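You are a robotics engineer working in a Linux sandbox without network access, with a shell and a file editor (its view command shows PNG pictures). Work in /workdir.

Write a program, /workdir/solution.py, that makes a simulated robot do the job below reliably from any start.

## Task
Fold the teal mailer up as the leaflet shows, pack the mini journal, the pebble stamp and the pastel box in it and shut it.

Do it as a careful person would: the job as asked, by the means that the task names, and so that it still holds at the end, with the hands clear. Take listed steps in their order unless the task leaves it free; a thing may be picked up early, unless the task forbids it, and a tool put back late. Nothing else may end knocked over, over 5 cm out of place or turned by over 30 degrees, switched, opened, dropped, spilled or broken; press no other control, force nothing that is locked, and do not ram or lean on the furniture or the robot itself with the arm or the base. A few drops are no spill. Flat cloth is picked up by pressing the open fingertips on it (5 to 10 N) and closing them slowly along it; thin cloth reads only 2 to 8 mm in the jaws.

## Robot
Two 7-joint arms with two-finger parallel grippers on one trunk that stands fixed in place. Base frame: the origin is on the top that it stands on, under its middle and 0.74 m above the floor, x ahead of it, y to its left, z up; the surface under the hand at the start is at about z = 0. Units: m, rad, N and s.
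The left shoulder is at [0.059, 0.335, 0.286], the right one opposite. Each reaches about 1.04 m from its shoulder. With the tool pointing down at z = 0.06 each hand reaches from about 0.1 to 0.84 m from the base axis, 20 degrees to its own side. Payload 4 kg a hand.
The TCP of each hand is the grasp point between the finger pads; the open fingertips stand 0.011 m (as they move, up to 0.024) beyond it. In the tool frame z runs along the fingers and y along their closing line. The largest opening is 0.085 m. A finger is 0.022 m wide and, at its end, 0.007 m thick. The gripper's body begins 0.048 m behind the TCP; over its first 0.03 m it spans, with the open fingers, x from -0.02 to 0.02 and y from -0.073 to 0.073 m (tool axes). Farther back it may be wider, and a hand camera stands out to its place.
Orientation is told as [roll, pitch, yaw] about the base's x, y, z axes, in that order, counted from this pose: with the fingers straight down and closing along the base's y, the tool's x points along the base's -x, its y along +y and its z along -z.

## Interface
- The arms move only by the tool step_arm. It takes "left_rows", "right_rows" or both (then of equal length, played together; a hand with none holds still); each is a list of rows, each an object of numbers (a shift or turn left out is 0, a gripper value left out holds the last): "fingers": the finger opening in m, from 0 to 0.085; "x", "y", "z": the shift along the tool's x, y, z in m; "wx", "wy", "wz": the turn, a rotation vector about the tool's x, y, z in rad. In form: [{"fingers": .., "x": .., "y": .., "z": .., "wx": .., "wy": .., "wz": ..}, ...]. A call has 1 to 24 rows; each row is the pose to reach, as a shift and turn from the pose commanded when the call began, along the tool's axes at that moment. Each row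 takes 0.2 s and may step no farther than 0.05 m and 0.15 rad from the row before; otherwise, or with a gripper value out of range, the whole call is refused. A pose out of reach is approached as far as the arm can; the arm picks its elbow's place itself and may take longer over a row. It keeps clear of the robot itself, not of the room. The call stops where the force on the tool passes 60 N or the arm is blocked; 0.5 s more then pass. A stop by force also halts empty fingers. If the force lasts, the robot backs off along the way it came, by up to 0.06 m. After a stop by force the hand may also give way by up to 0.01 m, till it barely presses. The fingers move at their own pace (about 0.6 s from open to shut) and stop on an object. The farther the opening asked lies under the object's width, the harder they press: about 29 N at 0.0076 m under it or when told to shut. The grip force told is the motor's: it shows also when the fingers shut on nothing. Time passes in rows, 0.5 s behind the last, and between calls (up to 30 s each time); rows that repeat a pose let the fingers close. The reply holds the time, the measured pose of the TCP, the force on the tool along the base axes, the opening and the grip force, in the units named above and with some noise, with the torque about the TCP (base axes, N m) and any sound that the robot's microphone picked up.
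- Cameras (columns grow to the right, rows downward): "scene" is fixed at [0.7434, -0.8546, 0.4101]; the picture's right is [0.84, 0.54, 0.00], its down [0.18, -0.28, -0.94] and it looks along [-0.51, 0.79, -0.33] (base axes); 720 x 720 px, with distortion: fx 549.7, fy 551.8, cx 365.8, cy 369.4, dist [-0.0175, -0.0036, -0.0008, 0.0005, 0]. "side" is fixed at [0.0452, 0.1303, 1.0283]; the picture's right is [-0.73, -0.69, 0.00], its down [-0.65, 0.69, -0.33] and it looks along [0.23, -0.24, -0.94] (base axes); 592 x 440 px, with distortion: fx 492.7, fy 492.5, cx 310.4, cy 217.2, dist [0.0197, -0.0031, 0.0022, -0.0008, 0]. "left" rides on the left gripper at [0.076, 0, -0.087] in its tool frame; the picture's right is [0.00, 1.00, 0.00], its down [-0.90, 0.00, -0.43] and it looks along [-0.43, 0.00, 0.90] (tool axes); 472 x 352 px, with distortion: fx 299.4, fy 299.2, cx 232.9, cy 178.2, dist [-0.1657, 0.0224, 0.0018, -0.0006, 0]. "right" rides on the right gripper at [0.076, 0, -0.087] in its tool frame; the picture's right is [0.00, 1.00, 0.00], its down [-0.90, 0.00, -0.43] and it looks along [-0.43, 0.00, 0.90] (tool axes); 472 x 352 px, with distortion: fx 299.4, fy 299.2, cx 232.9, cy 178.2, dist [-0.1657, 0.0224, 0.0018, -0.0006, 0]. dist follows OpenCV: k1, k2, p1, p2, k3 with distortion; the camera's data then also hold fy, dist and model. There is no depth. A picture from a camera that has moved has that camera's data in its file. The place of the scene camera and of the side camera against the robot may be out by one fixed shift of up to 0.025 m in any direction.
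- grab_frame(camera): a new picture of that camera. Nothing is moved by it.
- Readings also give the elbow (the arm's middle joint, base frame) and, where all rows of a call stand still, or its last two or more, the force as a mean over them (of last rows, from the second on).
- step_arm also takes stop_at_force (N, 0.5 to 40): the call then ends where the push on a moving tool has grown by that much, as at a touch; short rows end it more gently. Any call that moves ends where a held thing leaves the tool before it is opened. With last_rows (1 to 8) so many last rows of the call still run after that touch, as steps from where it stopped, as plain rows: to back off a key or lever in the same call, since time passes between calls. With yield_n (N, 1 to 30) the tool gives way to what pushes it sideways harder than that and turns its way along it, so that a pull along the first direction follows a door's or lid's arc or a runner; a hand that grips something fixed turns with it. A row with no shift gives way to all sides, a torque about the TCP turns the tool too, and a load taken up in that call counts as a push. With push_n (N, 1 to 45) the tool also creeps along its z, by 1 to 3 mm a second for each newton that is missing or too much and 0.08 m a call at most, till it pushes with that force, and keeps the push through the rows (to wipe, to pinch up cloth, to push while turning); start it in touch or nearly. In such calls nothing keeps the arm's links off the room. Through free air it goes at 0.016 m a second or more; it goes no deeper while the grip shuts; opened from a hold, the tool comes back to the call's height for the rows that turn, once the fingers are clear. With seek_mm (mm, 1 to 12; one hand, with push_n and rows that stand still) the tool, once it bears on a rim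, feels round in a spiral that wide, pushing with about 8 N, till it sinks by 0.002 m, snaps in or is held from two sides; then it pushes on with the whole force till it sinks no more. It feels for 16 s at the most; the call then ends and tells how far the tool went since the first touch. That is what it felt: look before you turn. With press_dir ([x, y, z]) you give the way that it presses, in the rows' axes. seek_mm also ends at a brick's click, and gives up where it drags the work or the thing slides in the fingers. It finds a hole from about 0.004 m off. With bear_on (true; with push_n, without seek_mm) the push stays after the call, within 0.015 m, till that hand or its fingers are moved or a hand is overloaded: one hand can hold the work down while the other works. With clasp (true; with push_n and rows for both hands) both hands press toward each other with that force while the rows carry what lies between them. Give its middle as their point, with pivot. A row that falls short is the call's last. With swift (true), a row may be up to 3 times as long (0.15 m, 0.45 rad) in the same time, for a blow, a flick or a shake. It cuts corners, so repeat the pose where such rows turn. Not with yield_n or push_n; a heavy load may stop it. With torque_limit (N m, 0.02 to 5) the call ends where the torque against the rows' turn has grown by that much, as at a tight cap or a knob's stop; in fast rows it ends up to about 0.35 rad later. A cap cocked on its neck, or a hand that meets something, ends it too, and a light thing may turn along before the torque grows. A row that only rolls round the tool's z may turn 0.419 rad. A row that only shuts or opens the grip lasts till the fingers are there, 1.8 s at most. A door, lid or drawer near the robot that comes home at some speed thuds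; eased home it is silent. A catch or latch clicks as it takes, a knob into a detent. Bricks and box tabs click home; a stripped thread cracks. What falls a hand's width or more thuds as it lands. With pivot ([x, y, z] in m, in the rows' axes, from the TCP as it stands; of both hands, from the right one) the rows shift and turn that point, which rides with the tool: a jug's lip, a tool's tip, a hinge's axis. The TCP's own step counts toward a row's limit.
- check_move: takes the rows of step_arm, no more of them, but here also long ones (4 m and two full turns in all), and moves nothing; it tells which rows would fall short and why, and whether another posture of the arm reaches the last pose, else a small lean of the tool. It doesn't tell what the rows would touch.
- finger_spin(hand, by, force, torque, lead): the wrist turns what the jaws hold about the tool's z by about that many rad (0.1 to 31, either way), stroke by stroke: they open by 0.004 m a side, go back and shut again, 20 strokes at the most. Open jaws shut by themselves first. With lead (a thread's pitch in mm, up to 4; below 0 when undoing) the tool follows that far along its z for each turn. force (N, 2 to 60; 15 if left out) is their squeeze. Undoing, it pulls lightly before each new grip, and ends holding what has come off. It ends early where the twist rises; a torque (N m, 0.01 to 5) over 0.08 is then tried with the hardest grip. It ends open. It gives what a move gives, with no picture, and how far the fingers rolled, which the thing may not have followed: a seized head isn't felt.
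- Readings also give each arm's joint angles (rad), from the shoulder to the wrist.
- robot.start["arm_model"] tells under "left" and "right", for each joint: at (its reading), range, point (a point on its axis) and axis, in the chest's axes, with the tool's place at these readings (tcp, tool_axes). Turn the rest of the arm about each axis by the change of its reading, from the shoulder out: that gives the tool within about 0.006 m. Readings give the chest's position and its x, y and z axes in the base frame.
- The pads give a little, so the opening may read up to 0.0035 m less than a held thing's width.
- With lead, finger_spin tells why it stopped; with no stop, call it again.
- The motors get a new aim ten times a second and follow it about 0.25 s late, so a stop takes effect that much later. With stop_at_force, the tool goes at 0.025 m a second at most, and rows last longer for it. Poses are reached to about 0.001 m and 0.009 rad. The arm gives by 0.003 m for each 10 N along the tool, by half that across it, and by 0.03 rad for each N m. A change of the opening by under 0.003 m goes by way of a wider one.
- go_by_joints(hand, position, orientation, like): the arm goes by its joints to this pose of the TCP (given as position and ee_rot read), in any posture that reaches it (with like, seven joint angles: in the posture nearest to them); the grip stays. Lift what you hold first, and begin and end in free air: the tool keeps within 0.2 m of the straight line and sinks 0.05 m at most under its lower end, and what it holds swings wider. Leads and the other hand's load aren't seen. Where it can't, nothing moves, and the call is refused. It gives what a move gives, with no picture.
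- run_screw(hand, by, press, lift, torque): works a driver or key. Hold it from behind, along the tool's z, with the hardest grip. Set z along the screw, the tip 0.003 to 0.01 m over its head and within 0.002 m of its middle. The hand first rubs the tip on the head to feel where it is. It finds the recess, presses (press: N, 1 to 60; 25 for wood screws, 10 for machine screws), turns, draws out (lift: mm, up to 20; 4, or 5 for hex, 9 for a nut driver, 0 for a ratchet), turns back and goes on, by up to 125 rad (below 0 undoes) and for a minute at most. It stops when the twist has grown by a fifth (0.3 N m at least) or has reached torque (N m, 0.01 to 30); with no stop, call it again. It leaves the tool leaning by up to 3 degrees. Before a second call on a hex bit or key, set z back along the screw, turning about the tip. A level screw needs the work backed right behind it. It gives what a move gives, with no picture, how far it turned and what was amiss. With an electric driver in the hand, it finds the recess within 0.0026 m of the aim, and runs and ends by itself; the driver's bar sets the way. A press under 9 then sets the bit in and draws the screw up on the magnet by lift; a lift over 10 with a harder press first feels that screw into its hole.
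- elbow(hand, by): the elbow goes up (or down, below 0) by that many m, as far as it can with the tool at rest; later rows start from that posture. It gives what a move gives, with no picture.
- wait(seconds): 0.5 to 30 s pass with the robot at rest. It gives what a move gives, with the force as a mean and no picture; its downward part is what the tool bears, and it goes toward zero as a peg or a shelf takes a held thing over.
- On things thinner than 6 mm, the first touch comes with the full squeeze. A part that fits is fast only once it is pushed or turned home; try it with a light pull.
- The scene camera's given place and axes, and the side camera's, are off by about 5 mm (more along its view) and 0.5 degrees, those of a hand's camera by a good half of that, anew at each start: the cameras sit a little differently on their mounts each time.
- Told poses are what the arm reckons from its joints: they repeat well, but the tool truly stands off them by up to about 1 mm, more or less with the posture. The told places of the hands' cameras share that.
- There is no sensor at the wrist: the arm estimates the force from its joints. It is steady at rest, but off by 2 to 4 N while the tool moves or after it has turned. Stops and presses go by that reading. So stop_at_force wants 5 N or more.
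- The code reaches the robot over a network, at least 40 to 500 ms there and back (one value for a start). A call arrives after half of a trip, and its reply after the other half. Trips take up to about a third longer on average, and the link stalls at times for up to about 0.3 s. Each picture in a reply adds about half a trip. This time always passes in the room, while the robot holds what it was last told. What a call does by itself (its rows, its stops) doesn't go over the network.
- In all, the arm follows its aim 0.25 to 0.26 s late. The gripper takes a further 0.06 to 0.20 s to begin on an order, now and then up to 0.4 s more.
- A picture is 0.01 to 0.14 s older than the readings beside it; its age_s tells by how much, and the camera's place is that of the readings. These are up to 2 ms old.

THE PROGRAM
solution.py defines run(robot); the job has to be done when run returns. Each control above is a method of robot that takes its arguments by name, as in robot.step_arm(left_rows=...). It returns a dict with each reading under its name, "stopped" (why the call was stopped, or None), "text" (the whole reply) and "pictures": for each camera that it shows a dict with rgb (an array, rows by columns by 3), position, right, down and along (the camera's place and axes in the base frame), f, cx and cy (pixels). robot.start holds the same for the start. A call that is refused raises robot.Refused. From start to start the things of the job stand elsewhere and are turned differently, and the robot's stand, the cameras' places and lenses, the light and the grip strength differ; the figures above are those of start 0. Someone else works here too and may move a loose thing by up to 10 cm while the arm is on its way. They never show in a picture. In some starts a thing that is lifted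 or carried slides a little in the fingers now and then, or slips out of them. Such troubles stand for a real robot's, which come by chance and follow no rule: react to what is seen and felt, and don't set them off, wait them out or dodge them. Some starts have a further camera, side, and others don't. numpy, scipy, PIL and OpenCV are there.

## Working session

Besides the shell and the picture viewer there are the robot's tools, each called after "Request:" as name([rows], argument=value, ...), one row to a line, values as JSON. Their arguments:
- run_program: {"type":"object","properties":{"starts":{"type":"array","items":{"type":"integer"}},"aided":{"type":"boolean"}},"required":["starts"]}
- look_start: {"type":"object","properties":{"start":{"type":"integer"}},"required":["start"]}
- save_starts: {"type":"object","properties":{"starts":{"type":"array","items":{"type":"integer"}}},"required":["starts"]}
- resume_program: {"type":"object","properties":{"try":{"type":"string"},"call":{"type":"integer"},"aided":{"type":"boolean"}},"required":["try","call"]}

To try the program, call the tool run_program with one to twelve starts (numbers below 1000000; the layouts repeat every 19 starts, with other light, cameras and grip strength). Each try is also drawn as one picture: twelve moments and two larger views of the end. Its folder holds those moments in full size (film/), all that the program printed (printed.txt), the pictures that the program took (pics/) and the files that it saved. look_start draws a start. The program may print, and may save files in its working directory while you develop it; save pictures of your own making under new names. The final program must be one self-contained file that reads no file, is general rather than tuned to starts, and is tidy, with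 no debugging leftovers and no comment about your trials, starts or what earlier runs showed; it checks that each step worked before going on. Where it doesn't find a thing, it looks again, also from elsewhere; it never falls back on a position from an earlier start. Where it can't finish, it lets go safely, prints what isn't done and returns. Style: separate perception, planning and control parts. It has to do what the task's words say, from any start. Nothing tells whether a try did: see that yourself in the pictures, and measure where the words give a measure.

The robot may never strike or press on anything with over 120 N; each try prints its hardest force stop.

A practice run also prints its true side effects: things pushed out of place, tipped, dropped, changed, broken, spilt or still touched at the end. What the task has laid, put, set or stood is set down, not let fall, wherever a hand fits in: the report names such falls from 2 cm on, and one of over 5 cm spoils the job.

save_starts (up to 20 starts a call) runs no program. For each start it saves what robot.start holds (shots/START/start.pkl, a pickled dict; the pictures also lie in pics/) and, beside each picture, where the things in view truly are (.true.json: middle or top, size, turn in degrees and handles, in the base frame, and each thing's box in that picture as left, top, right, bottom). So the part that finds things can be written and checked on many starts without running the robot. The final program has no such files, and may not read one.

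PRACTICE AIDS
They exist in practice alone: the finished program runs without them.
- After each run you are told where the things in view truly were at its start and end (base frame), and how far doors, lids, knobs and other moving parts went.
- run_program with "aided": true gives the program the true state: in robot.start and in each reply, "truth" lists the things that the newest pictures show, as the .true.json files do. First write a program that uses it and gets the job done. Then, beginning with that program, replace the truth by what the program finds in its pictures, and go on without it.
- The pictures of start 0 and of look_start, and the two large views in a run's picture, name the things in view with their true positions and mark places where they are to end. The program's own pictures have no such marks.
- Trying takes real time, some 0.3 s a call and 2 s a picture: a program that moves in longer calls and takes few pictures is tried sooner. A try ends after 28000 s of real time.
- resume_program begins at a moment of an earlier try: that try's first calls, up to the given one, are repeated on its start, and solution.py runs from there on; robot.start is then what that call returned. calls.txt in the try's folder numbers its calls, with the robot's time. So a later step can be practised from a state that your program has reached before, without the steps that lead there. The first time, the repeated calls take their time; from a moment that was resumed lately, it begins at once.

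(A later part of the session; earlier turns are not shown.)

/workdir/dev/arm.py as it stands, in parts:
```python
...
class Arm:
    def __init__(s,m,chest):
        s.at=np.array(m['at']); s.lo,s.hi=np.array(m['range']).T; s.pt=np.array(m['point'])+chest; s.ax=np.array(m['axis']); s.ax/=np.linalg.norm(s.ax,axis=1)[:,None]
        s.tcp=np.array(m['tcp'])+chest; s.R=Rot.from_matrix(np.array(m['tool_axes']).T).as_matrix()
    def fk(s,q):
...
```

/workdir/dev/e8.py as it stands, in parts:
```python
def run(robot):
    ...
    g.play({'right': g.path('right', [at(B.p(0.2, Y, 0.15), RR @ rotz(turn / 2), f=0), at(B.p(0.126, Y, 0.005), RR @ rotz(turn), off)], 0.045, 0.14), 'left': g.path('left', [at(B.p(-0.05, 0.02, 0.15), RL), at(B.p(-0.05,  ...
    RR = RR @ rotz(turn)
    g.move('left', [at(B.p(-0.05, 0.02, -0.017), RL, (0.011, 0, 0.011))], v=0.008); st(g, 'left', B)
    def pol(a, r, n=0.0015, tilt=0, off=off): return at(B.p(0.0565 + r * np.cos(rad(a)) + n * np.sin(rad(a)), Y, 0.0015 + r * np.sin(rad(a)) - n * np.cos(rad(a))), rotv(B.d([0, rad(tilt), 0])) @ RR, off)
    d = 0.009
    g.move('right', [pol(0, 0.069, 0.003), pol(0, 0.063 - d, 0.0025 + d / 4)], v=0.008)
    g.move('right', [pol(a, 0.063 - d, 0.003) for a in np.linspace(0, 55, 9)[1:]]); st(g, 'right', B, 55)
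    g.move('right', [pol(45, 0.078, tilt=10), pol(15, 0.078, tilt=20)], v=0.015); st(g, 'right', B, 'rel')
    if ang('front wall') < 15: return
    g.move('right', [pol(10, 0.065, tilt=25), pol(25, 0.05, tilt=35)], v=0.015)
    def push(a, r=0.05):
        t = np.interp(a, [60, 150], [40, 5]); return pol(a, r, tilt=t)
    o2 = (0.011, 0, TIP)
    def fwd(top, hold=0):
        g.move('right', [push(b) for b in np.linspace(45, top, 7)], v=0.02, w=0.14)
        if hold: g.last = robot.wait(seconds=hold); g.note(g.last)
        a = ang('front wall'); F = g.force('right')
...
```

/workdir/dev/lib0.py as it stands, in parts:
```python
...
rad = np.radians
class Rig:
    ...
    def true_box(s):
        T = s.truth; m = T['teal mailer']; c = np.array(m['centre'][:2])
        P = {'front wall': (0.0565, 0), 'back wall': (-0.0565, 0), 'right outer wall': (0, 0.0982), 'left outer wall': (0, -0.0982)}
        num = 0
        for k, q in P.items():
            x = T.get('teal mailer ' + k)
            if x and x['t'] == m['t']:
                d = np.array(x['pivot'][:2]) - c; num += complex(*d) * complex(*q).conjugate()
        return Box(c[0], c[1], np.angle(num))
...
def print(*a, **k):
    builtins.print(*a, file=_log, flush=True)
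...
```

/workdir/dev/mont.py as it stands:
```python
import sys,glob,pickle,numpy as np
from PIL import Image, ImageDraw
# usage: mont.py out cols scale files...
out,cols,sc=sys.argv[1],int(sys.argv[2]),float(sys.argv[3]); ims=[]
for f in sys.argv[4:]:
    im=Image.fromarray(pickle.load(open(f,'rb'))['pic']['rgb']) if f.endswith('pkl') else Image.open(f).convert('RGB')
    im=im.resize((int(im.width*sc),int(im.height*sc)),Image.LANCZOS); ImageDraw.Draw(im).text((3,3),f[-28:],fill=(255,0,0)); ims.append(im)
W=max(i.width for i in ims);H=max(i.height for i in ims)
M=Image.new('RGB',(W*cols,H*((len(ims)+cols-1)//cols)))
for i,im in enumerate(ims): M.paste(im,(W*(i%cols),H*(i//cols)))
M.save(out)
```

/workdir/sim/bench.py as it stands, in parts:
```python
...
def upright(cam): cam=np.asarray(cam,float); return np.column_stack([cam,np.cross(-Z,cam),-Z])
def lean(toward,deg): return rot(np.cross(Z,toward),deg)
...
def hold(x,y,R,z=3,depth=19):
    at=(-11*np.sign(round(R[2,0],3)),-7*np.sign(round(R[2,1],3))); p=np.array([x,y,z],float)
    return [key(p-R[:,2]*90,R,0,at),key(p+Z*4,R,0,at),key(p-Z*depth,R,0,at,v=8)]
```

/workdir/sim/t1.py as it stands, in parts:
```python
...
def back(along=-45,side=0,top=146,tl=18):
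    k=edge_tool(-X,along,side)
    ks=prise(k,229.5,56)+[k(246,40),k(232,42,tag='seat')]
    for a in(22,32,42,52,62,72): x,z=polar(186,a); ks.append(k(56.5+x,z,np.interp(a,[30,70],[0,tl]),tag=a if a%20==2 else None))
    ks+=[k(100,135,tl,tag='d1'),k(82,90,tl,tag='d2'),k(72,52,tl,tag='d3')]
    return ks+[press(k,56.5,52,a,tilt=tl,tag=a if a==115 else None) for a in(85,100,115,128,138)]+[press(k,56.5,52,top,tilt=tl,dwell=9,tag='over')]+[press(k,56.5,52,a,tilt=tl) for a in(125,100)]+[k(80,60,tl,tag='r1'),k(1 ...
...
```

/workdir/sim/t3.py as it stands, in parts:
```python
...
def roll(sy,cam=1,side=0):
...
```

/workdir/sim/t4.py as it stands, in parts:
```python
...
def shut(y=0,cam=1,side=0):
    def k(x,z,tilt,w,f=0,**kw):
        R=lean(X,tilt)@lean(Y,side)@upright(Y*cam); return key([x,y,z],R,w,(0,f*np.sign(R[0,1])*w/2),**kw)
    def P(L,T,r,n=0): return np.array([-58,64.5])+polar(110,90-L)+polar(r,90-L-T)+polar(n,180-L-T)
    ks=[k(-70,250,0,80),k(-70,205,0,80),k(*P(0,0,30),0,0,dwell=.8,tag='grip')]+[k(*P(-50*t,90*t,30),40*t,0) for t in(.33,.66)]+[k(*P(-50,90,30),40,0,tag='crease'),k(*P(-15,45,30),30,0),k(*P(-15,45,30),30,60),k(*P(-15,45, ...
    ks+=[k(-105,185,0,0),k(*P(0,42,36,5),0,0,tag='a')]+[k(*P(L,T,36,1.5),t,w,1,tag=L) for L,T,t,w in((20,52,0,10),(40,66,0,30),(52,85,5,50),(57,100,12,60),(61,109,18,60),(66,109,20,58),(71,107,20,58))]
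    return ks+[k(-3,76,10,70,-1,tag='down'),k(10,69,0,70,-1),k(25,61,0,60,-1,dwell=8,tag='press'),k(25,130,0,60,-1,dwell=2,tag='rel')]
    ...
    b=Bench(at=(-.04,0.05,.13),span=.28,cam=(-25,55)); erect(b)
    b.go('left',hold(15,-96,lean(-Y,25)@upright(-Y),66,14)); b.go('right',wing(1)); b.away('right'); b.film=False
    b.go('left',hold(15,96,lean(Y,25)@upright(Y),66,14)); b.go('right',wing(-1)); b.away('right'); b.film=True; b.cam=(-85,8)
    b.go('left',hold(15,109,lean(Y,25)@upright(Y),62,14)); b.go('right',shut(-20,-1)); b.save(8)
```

View /workdir/tmp/a.png

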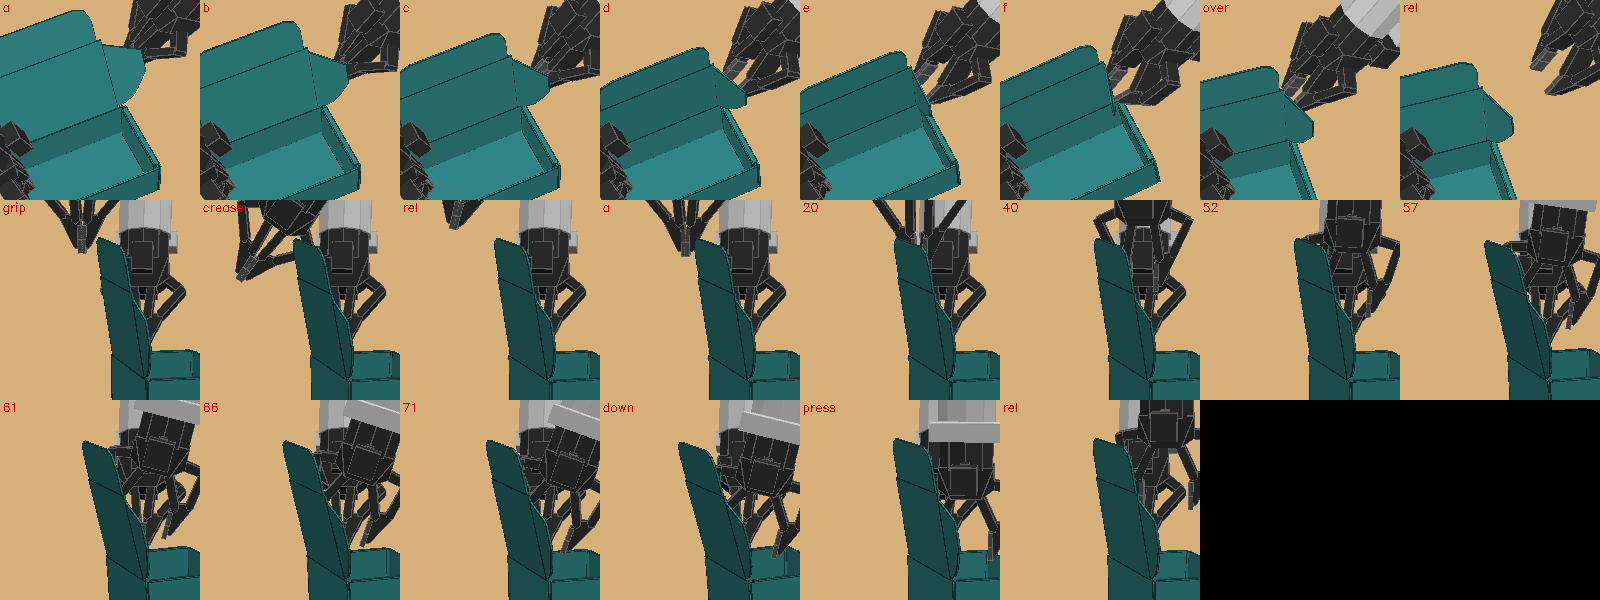

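```bash
cd /workdir/sim && python3 - <<'E'
s=open('t4.py').read()
s=s.replace("hold(15,-96,lean(-Y,25)@upright(-Y),66,14)","hold(12,-30,lean(-Y,22)@upright(-Y))").replace("hold(15,96,lean(Y,25)@upright(Y),66,14)","hold(12,30,lean(Y,22)@upright(Y))")
s=s.replace("    b.go('left',hold(15,109,lean(Y,25)@upright(Y),62,14)); b.go('right',shut(-20,-1));","    ks=shut(-30,-1); b.go('right',ks[:10]); b.go('left',hold(15,109,lean(Y,25)@upright(Y),62,14)); b.go('right',shut(0,-1)[9:]);")
open('t4.py','w').write(s)
E
cat > flt <<'E'
sed 's/l.pad-top.:[0-9]*//g;s/[fb]e.-top.:[0-9]*//g' | tr -s ' '
E
chmod +x flt; time python3 t4.py | sh flt
```

```text
a front=87 back=88 lid=-31 feR=90 beR=90 owR=90 topR=90 iwR=90 wingR=26 feL=90 beL=90 owL=90 topL=90 iwL=90 | F [0. 1. 1.] | rafol-wingR:2 
b lid=-21 wingR=45 | F [-0. 1. -1.] | front-lbcpl:2 rafol-wingR:1 
c lid=-11 wingR=59 | F [-1. 2. -2.] | rapad-wingR:3 
d lid=-5 wingR=79 | F [-1. 1. -1.] | front-lbcpl:2 
e lid=0 wingR=93 | F [-3. 21. 3.] box [-4. -2. 1.] 2 | rapad-wingR:3 rbpad-wingR:18 
f lid=11 wingR=102 | F [-1. 17. -2.] box [-7. -5. 5.] 5 | rapad-wingR:5 rbpad-wingR:12 
over back=90 tuck=-2 wingR=136 wingL=-5 | F [-5. 18. -1.] box [ -8. -12. 7.] 8 | front-lbcpl:1 lid-rbpad:9 rapad-wingR:4 rbpad-wingR:8 lBODY-wingL:2 
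rel lid=-1 tuck=-0 wingR=80 wingL=-0 | F [0. 1. 1.] box [ -7. -12. -0.] 7 | front-lbcpl:4 
a lid=-5 wingL=4 | F [1. 0. 0.] box [-13. -18. 5.] 7 | front-lacpl:58 
b back=88 wingL=35 | F [-0. -0. 0.] | front-lacpl:58 lBODY-wingR:3 rbcpl-wingL:2 
c wingR=76 wingL=44 | F [ -7. -13. -2.] box [-11. -19. 8.] 8 | front-lacpl:54 lBODY-wingR:7 rbcpl-wingL:1 rbfol-wingL:13 
d lid=4 wingR=48 wingL=52 | F [-2. -5. -2.] box [-11. -18. 13.] 7 | front-lacpl:52 rbcpl-wingL:2 rbfol-wingL:3 
e lid=10 wingR=32 wingL=68 | F [ -2. -13. -1.] box [ -3. -20. 16.] 12 | front-lacpl:13 lBODY-wingR:5 rbfol-wingL:17 
f tuck=-6 wingR=30 | F [ -7. -40. 12.] box [ -4. -19. 20.] 11 | front-lacpl:21 lBODY-lid:9 lBODY-wingR:2 rbcpl-wingL:4 rbfol-wingL:38 
over back=91 lid=12 tuck=-16 wingR=40 | F [ -6. -34. 10.] box [ 1. -4. 23.] 11 | front-lacpl:25 lbcpl-lid:11 lBODY-tuck:3 rbcpl-wingL:4 rbfol-wingL:32 
rel lid=0 tuck=-3 wingL=37 | F [ 0. -1. 1.] box [ 9. -9. 4.] 16 | front-lacpl:20 
grip lid=-9 tuck=7 | F [ 1. 1. -1.] box [ 9. -10. 1.] 16 | front-lacpl:19 rapad-tuck:29 rbpad-tuck:30 
crease back=89 lid=-44 tuck=78 | F [ 3. -2. -1.] box [ 2. -7. 0.] 11 | front-lacpl:21 rapad-tuck:28 rbpad-tuck:30 
rel lid=-33 tuck=38 | F [-1. -0. 0.] | front-lacpl:18 
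rel | F [ 0. -0. -0.] box [ -4. -11. -0.] 9 | 
a | F [ 1. -0. 0.] | 
20 | F [ 1. 0. -1.] box [ -5. -12. -0.] 8 | lapad-owR:3 lbpad-owR:8
40 | F [ 1. 0. -1.] | lapad-owR:4 lbpad-owR:9
52 | F [ 0. 0. -1.] | lapad-owR:3 lbpad-owR:8
57 | F [-0. 0. -1.] | lapad-owR:3 lbpad-owR:8
61 | F [-0. 0. -1.] | lapad-owR:3 lbpad-owR:8
66 | F [ 0. 0. -1.] | lapad-owR:3 lbpad-owR:8
71 | F [ 0. 0. -1.] | lapad-owR:3 lbpad-owR:8
down | F [ 0. 0. -0.] box [ -6. -15. -0.] 7 | 
press | F [ 0. 0. -0.] | 
rel | F [-0. -0. 0.] | 
real	0m6.923s
user	0m7.082s
sys	0m0.041s
```

View /workdir/tmp/a.png

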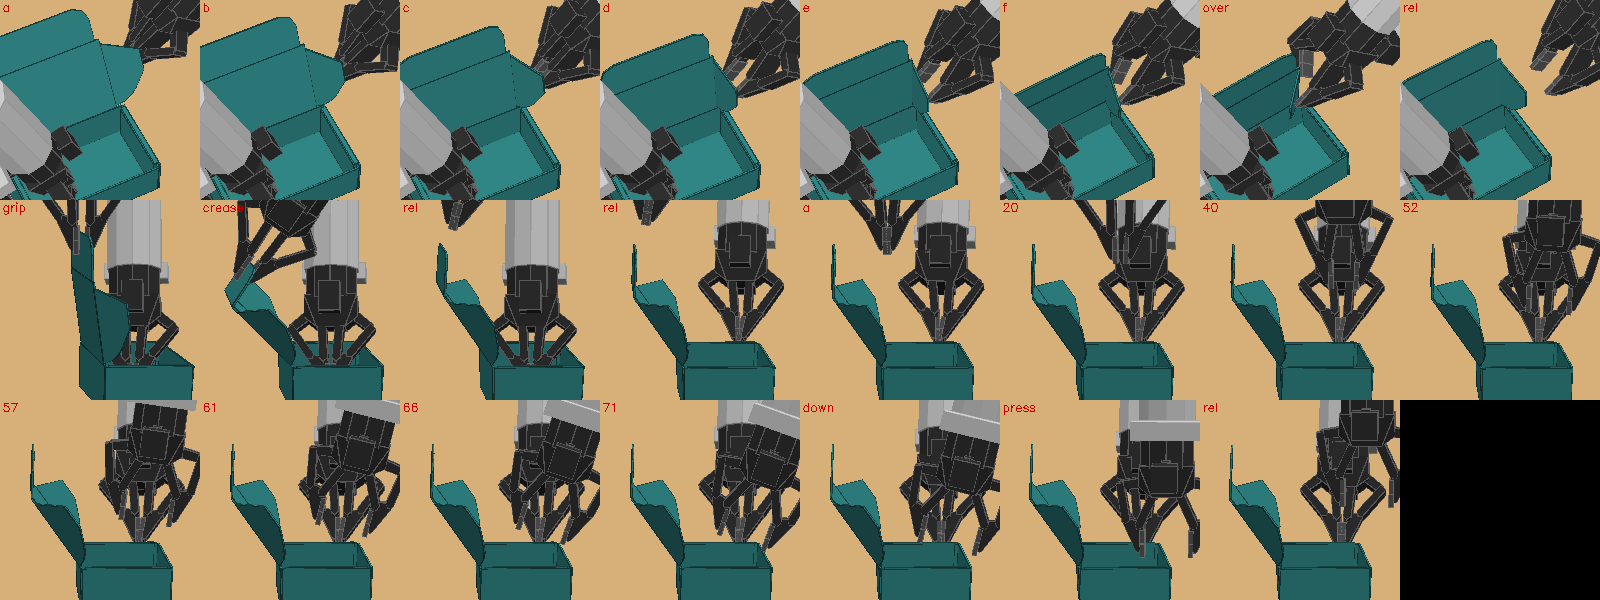

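```bash
cd /workdir
grep -h -A3 -i "fall short\|out of reach\|would meet" runs/*/log.txt runs/*/printed.txt | cut -c1-420 | sort | uniq | head -14; head -12 runs/011_start0/calls.txt | cut -c1-200; python3 dev/mont.py tmp/sc.png 4 0.55 $(for i in 2 4 6 7 10 14 15 11; do echo shots/$i/pics/000_scene.png; done)
```

```text
  !! off left [-0.0094 -0.0168  0.0945] 0.17 ["left joints allow a turn about the tool's z of: [0.0, -6.283]"]
  !! off left [-0.0113 -0.016   0.0938] 0.17 ['left hand out of reach, approached as far as the arm can: row 14 (row 14: joint 7 at its end (1 is at the shoulder); short by 0.005 m and 0.035 rad)', "left joints allow a turn about the tool's z of: [0.0, -6.283]"]
  !! off left [-0.0205 -0.0327  0.114 ] 0.198 ['left hand out of reach, approached as far as the arm can: row 5 (row 5: joint 6, 7 at its end (1 is at the shoulder); short by 0.009 m and 0.052 rad)', "left joints allow a turn about the tool's z of: [0.0, -6.109]"]
  !! off left [0.0501 0.0957 0.0968] 0.108 ["left joints allow a turn about the tool's z of: [1.396, -6.283]"]
  !! off left [0.0522 0.0958 0.0645] 0.105 ["left joints allow a turn about the tool's z of: [2.793, -5.236]"]
  !! off left [0.0523 0.0952 0.0649] 0.102 ["left joints allow a turn about the tool's z of: [2.793, -5.236]"]
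  !! off left [0.054  0.0943 0.0967] 0.108 ['left hand out of reach, approached as far as the arm can: row 8 (row 8: the arm would meet the other arm; short by 0.03 m and 0.035 rad)', "left joints allow a turn about the tool's z of: [0.524, -2.443]"]
  !! off left [0.0541 0.0949 0.0967] 0.108 ["left joints allow a turn about the tool's z of: [0.0, -6.283]"]
  !! off left [0.0547 0.0947 0.0645] 0.101 ['left hand out of reach, approached as far as the arm can: row 1 (row 1: the arm would meet the other arm; short by 0.007 m and 0.0 rad)', "left joints allow a turn about the tool's z of: [1.222, 0.0]"]
  !! off right [0.0026 0.0065 0.0944] 0.005 ['right hand out of reach, approached as far as the arm can: row 18 (row 18: joint 4 at its end (1 is at the shoulder); short by 0.016 m and 0.0 rad)', "right joints allow a turn about the tool's z of: [1.396, -6.283]"]
  !! off right [0.0026 0.0075 0.0943] 0.005 ["right joints allow a turn about the tool's z of: [1.571, -6.283]"]
--
edge l n8 t18/20 [ 12.7 136.5  64. ] e [ 11.5 108.   64.9] F [ 0.1 -1.9  2.9]  | [0.308, -0.208, 0.002] 67.0 tilt 0
flat l n2 t5/6 [ 13.2 128.4  74.2] e [ 13.3 108.5  96.7] F [ 0.6 -1.2 -0.3]  | [0.308, -0.208, 0.002] 67.0 tilt 0
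1 3.3 s step_arm
2 6.3 s step_arm
3 7.8 s step_arm
4 9.2 s step_arm
5 12.6 s step_arm
6 15.4 s step_arm
7 16.6 s step_arm
8 19.8 s step_arm
9 21.0 s step_arm
10 22.4 s step_arm
11 23.9 s step_arm
12 25.0 s step_arm
```

View /workdir/tmp/sc.png

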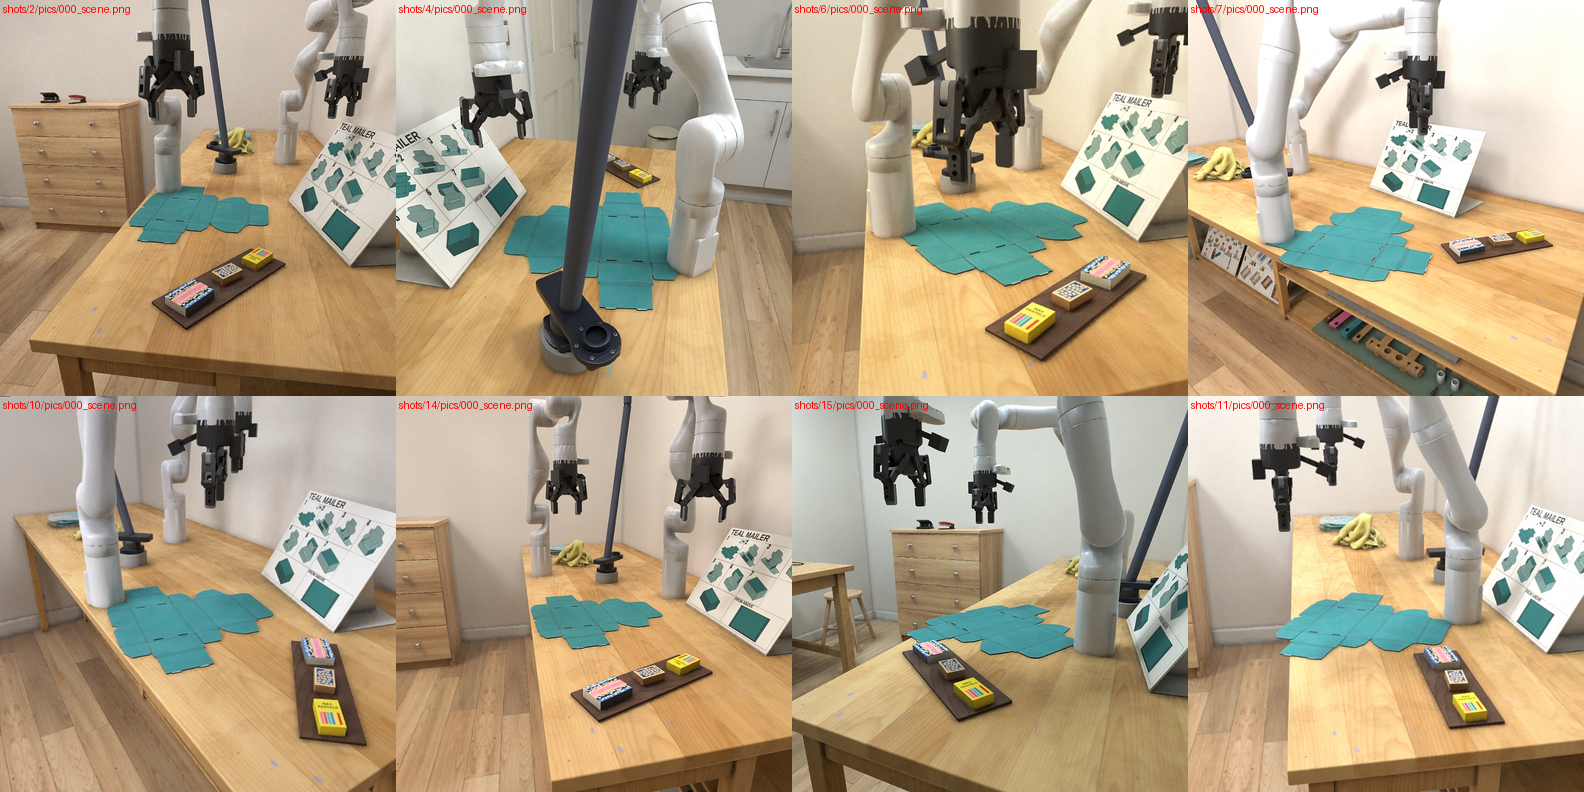

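```bash
mkdir -p /workdir/src && cd /workdir/src && cat > a_head.py <<'E'
"""Fold the teal mailer, pack the three things in it and shut it.

One hand holds the card down while the other makes a fold. Creases are bent past
their final angle and held there, because the card springs back. When the arms
cannot make a fold where the mailer lies, the mailer is slid to a better place.

Mailer frame: origin under the middle of its floor, X towards the front wall,
Z up. The card and the strokes on it are given in mm and degrees, all else in m
and rad.
"""
import itertools
import re
from dataclasses import dataclass, field, replace

import cv2
import numpy as np
from scipy import ndimage, sparse
from scipy.sparse.csgraph import dijkstra
from scipy.spatial import cKDTree
from scipy.spatial.transform import Rotation

HANDS = ("left", "right")
MM = 0.001
X, Y, Z = np.eye(3)


class Setback(Exception):
    """A step did not work; it may be tried again."""


class GiveUp(Exception):
    """The job cannot be finished."""


# ======================================================================
# Geometry
# ======================================================================

def other(hand):
    return HANDS[hand == "left"]


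def norm(v):
    return np.sqrt(dot(v, v))


def dot(a, b):
    return np.einsum("...i,...i->...", a, b)


def unit(v):
    return v / np.maximum(norm(v), 1e-9)[..., None]


def wrap(angle):
    return (angle + np.pi) % (2 * np.pi) - np.pi


def polar(radius, degrees):
    return radius * np.array([np.cos(np.radians(degrees)), np.sin(np.radians(degrees))])


def rotation(vector):
    return Rotation.from_rotvec(vector).as_matrix()


def turn_between(a, b):
    """Rotation vector, in the axes of a, that turns a into b."""
    return Rotation.from_matrix(a.T @ b).as_rotvec()


def angle_about(a, b, axis):
    return np.arctan2(dot(np.cross(a, b), axis), dot(a, b))


def upright(camera_side):
    """Tool axes with the fingers straight down and the camera on the given side."""
    return np.column_stack([camera_side, np.cross(-Z, camera_side), -Z])


def lean(toward, degrees):
    """Rotation that tips the top of an upright tool toward a level direction."""
    return rotation(np.cross(Z, toward) * np.radians(degrees))


def heading(degrees):
    return np.append(polar(1.0, degrees), 0.0)


def frame_of(place):
    """Origin and axes of places (x, y, yaw) on the table."""
    place = np.asarray(place, float)
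    return place * [1, 1, 0], rotation(place * [0, 0, 1])


def to_world(place, points):
    origin, axes = frame_of(place)
    return points @ np.swapaxes(axes, -1, -2) + origin[..., None, :]


def along_outline(polygon, spacing):
    """Points at about the given spacing round a polygon, and the direction of their edges."""
    points, directions = [], []
    for a, b in zip(polygon, np.roll(polygon, -1, axis=0)):
        count = max(1, round(norm(b - a) / spacing))
        points += [a + (b - a) * (i + 0.5) / count for i in range(count)]
        directions += [unit(b - a)] * count
    return np.array(points), np.array(directions)


E
cat > b_models.py <<'E'
# ======================================================================
# Models of the mailer and of the robot
# ======================================================================

CARD = 3.0
HALF_DEPTH = 56.5
WALL = 63.0
EAR_CREASE = 95.0
SIDE_CREASE = 98.2
WALL_TOP = 6.9
INNER_WALL = 60.4
LID = 110.0
WING_CREASE = 87.2
TUCK = 56.0
SIDES = {1: "right", -1: "left"}


@dataclass
class Panel:
    """A piece of the flat blank; its crease runs through `crease`, across `outward`."""
    parent: str
    crease: np.ndarray
    outward: np.ndarray
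    outline: list


def blank_panels():
    def rectangle(x0, x1, y0, y1):
        return [(x0, y0), (x1, y0), (x1, y1), (x0, y1)]

    rim = HALF_DEPTH + WALL
    fold = rim + LID
    top = SIDE_CREASE + WALL
    inner = top + WALL_TOP
    ear = [(4, 0), (4, 49), (8, 53), (46.2, 53), (60.5, 27.5), (62, 0)]
    wing = [(2, 0), (7, 15), (15, 27), (25, 36), (50, 53), (83, 53), (102, 0)]
    tuck = [(0, 81), (34, 81), (45, 78), (53, 70), (TUCK, 59)]
    tuck += [(u, -v) for u, v in reversed(tuck)]
    panels = {
        "floor": Panel(None, None, None, rectangle(-HALF_DEPTH, HALF_DEPTH, -SIDE_CREASE, SIDE_CREASE)),
        "front wall": Panel("floor", X * HALF_DEPTH, X, rectangle(HALF_DEPTH, rim, -EAR_CREASE, EAR_CREASE)),
        "back wall": Panel("floor", -X * HALF_DEPTH, -X, rectangle(-HALF_DEPTH, -rim, -EAR_CREASE, EAR_CREASE)),
        "lid": Panel("back wall", -X * rim, -X, rectangle(-rim, -fold, -WING_CREASE, WING_CREASE)),
        "tuck flap": Panel("lid", -X * fold, -X, [(-fold - u, v) for u, v in tuck]),
    }
    for s, side in SIDES.items():
        for e, end in ((1, "front"), (-1, "back")):
            outline = [(e * (HALF_DEPTH + u), s * (EAR_CREASE + v)) for u, v in ear]
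            panels[f"{side} {end} ear"] = Panel(f"{end} wall", s * Y * EAR_CREASE, s * Y, outline)
        edge = s * (inner + INNER_WALL)
        panels[f"{side} outer wall"] = Panel(
            "floor", s * Y * SIDE_CREASE, s * Y, rectangle(-57.7, 57.7, s * SIDE_CREASE, s * top))
        panels[f"{side} wall top"] = Panel(
            f"{side} outer wall", s * Y * top, s * Y, rectangle(-53.5, 53.5, s * top, s * inner))
        panels[f"{side} inner wall"] = Panel(
            f"{side} wall top", s * Y * inner, s * Y,
            [(-53.5, s * inner), (53.5, s * inner), (50.5, edge), (-50.5, edge)])
        panels[f"{side} lid wing"] = Panel(
            "lid", s * Y * WING_CREASE, s * Y, [(-rim - u, s * (WING_CREASE + v)) for u, v in wing])
    return panels


PANELS = blank_panels()
CREASES = [name for name in PANELS if name != "floor"]


def panel_frames(folds):
    """For each panel, the rotation and shift (m) from the flat blank to the folded mailer."""
    frames = {"floor": (np.eye(3), np.zeros(3))}
    for name in CREASES:
        panel = PANELS[name]
        axes, shift = frames[panel.parent]
        pivot = (panel.crease + Z * CARD / 2) * MM
        bend = cv2.Rodrigues(np.cross(panel.outward, Z) * np.radians(folds.get(name, 0.0)))[0]
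        frames[name] = (axes @ bend, shift + axes @ (pivot - bend @ pivot))
    return frames


def panel_corners(name):
    """Corners (m) of a panel's middle layer in the flat blank, anticlockwise from above."""
    corners = np.array([(x, y, CARD / 2) for x, y in PANELS[name].outline]) * MM
    return corners if np.cross(corners[1] - corners[0], corners[2] - corners[1])[2] > 0 else corners[::-1]


def card_points(folds):
    """Points (m, mailer frame) spread over all panels."""
    cloud = []
    for name, (axes, shift) in panel_frames(folds).items():
        rim, _ = along_outline(panel_corners(name), 0.02)
        cloud.append(np.vstack([rim, (rim[::2] + rim.mean(0)) / 2]) @ axes.T + shift)
    return np.vstack(cloud)


FINGER_HALF_WIDTH = 11.0
FINGER_THICKNESS = 7.0
WIDE_OPEN = 85.0
TOOL_AT_REST = np.diag([-1.0, 1.0, -1.0])
HAND_BALLS = np.array([
    (0, 0, 0.008, 0.016), (0, 0, -0.02, 0.024), (0, 0.043, -0.058, 0.024), (0, -0.043, -0.058, 0.024),
    (0.078, 0, -0.1, 0.026), (0.055, 0.025, -0.16, 0.025), (0.055, -0.025, -0.16, 0.025),
    (-0.005, 0, -0.105, 0.047), (0, 0, -0.17, 0.044), (0, 0, -0.24, 0.048)])
ARM_RADII = np.r_[HAND_BALLS[:, 3], [0.055, 0.048, 0.048, 0.065], [0.055] * 3]


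def fingertip_lead(opening):
    """How far (mm) the fingertips stand beyond the TCP at an opening (mm)."""
    return np.sqrt(57.5 ** 2 - (opening / 2 - 5.7) ** 2) - 33.0


class Arm:
    """Kinematics of one arm."""

    def __init__(self, model, chest):
        self.reference = np.array(model["at"])
        self.low, self.high = np.array(model["range"]).T
        self.points = np.array(model["point"]) + chest
        self.axes = unit(np.array(model["axis"]))
        self.tcp = np.array(model["tcp"]) + chest
        self.tool = Rotation.from_matrix(np.array(model["tool_axes"]).T).as_matrix()
        tcp, _, points, axes = self.forward(np.zeros(7))
        self.signs = np.sign(axes[:, 1] + axes[:, 2])
        self.shoulder = np.append(points[0, :2], points[1, 2])
        self.upper, self.fore, self.hand = np.diff(np.append(points[[1, 3, 5], 2], tcp[2]))

    def forward(self, joints):
        """TCP, tool axes, and a point on and the direction of each joint's axis."""
        axes, shift, points, directions = np.eye(3), np.zeros(3), [], []
        turns = rotation(self.axes * (joints - self.reference)[:, None])
        for point, axis, turn in zip(self.points, self.axes, turns):
            points.append(axes @ point + shift)
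            directions.append(axes @ axis)
            shift = shift + axes @ (point - turn @ point)
            axes = axes @ turn
        return axes @ self.tcp + shift, axes @ self.tool, np.array(points), np.array(directions)

    def track(self, joints, tcp, tool):
        """The joint angles nearest to the given ones that reach a pose; None if there are none."""
        joints = np.array(joints, float)
        for _ in range(15):
            at, axes, points, directions = self.forward(joints)
            error = np.r_[tcp - at, axes @ turn_between(axes, tool)]
            if norm(error) < 2e-4:
                return joints if np.all((joints > self.low) & (joints < self.high)) else None
            jacobian = np.vstack([np.cross(directions, at - points).T, directions.T])
            change = jacobian.T @ np.linalg.solve(jacobian @ jacobian.T + 1e-5 * np.eye(6), error)
            joints += change * min(1.0, 0.3 / np.abs(change).max())
        return None

    def postures(self, tcp, tool, swivel):
        """Closed-form postures for arrays of poses, the elbow swung out of the vertical by `swivel`.

        Gives the joint angles, the balls that wrap the arm and the room (m) left to the arm's limits.
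        """
        wrist = tcp - self.hand * tool[..., 2]
        span = norm(wrist - self.shoulder)
        ahead = (wrist - self.shoulder) / span[..., None]
        up = unit(Z - ahead * ahead[..., 2:])
        bulge = np.cos(swivel)[..., None] * up + np.sin(swivel)[..., None] * np.cross(ahead, up)
        length = np.clip(span, 0.2, self.upper + self.fore - 1e-3)[..., None]
        foot = (self.upper ** 2 - self.fore ** 2 + length ** 2) / (2 * length)
        elbow = self.shoulder + foot * ahead + np.sqrt(self.upper ** 2 - foot ** 2) * bulge
        upper, fore = (elbow - self.shoulder) / self.upper, unit(wrist - elbow)
        elbow_axis = np.cross(bulge, ahead)
        shoulder_axis = unit(np.cross(Z, upper))
        wrist_axis = unit(np.cross(fore, tool[..., 2]))
        joints = self.signs * np.stack([
            angle_about(Y, shoulder_axis, Z), angle_about(Z, upper, shoulder_axis),
            angle_about(shoulder_axis, elbow_axis, upper), angle_about(upper, fore, elbow_axis),
            angle_about(elbow_axis, wrist_axis, fore), angle_about(fore, tool[..., 2], wrist_axis),
            angle_about(wrist_axis, -tool[..., 1], tool[..., 2])], axis=-1)
        slack = np.minimum(self.high - joints, joints - self.low)
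        slack[..., 3] = np.abs(joints[..., 5]) - 0.1
        room = np.minimum(0.15 * (slack.min(-1) - 0.08), np.minimum(span - 0.25, 0.728 - span))
        return joints, self.wrap_in_balls(tcp, tool, wrist, elbow), room

    def balls(self, joints):
        tcp, tool, points, _ = self.forward(joints)
        return self.wrap_in_balls(tcp, tool, points[5], points[3])

    def wrap_in_balls(self, tcp, tool, wrist, elbow):
        balls = np.empty(elbow.shape[:-1] + (len(ARM_RADII), 3), np.float32)
        balls[..., :len(HAND_BALLS), :] = tcp[..., None, :] + HAND_BALLS[:, :3] @ np.swapaxes(tool, -1, -2)
        links = [wrist + (elbow - wrist) * t for t in (0, 0.3, 0.62, 1)]
        links += [elbow + (self.shoulder - elbow) * t for t in (0.25, 0.5, 0.75)]
        for i, point in enumerate(links, len(HAND_BALLS)):
            balls[..., i, :] = point
        return balls


def gap_between_arms(one, another):
    """Least gap between each of the ball sets (..., a, balls, 3) and each of (..., b, balls, 3)."""
    count = len(ARM_RADII)
    p = one.reshape(one.shape[:-3] + (-1, 3))
    q = another.reshape(another.shape[:-3] + (-1, 3))
    squares = dot(p, p)[..., None] + dot(q, q)[..., None, :] - 2 * p @ np.swapaxes(q, -1, -2)
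    distances = np.sqrt(np.abs(squares)).reshape(one.shape[:-2] + (count, -1, count))
    near_tool = 0.012 * (np.arange(count) < len(HAND_BALLS) - 1)
    radii = (ARM_RADII - near_tool).astype(np.float32)
    return ((distances - radii[:, None, None]).min(-3) - radii).min(-1)


E
cat > /workdir/tmp/ta.py <<'E'
exec(open('/workdir/src/a_head.py').read()+open('/workdir/src/b_models.py').read())
import pickle
s=pickle.load(open('/workdir/shots/4/start.pkl','rb')); np.set_printoptions(precision=3,suppress=True)
for h in HANDS:
    a=Arm(s['arm_model'][h],np.array(s['chest position'])); q=np.array(s[h+'_joint angles']); p,R,P,_=a.forward(q)
    sw=np.radians(np.arange(-60,61,2.)); J,B,room=a.postures(p,R,sw); i=np.abs(J-q).sum(1).argmin(); print(q,J[i],np.degrees(sw[i]),room[i],a.track(J[i],p,R),a.upper,a.fore,a.hand,P[3])
print(len(card_points({})))
E
python3 /workdir/tmp/ta.py
```

```text
[ 0.726  0.468 -0.204  1.445  0.096  1.237  2.201] [ 0.728  0.462 -0.205  1.451  0.095  1.237  2.198] -6.000000000000001 0.10871611163223856 [ 0.726  0.468 -0.204  1.445  0.096  1.237  2.201] 0.42081336734085434 0.3143075179694632 0.30950000558977675 [0.205 0.209 0.662]
[ 0.017  0.48   0.686  1.553 -0.316  1.222 -2.421] [ 0.005  0.498  0.673  1.535 -0.322  1.221 -2.424] -20.0 0.08256596607521484 [ 0.012  0.479  0.678  1.553 -0.312  1.221 -2.424] 0.4208139502637846 0.3143334920670936 0.309500179945875 [ 0.258 -0.333  0.657]
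451
```

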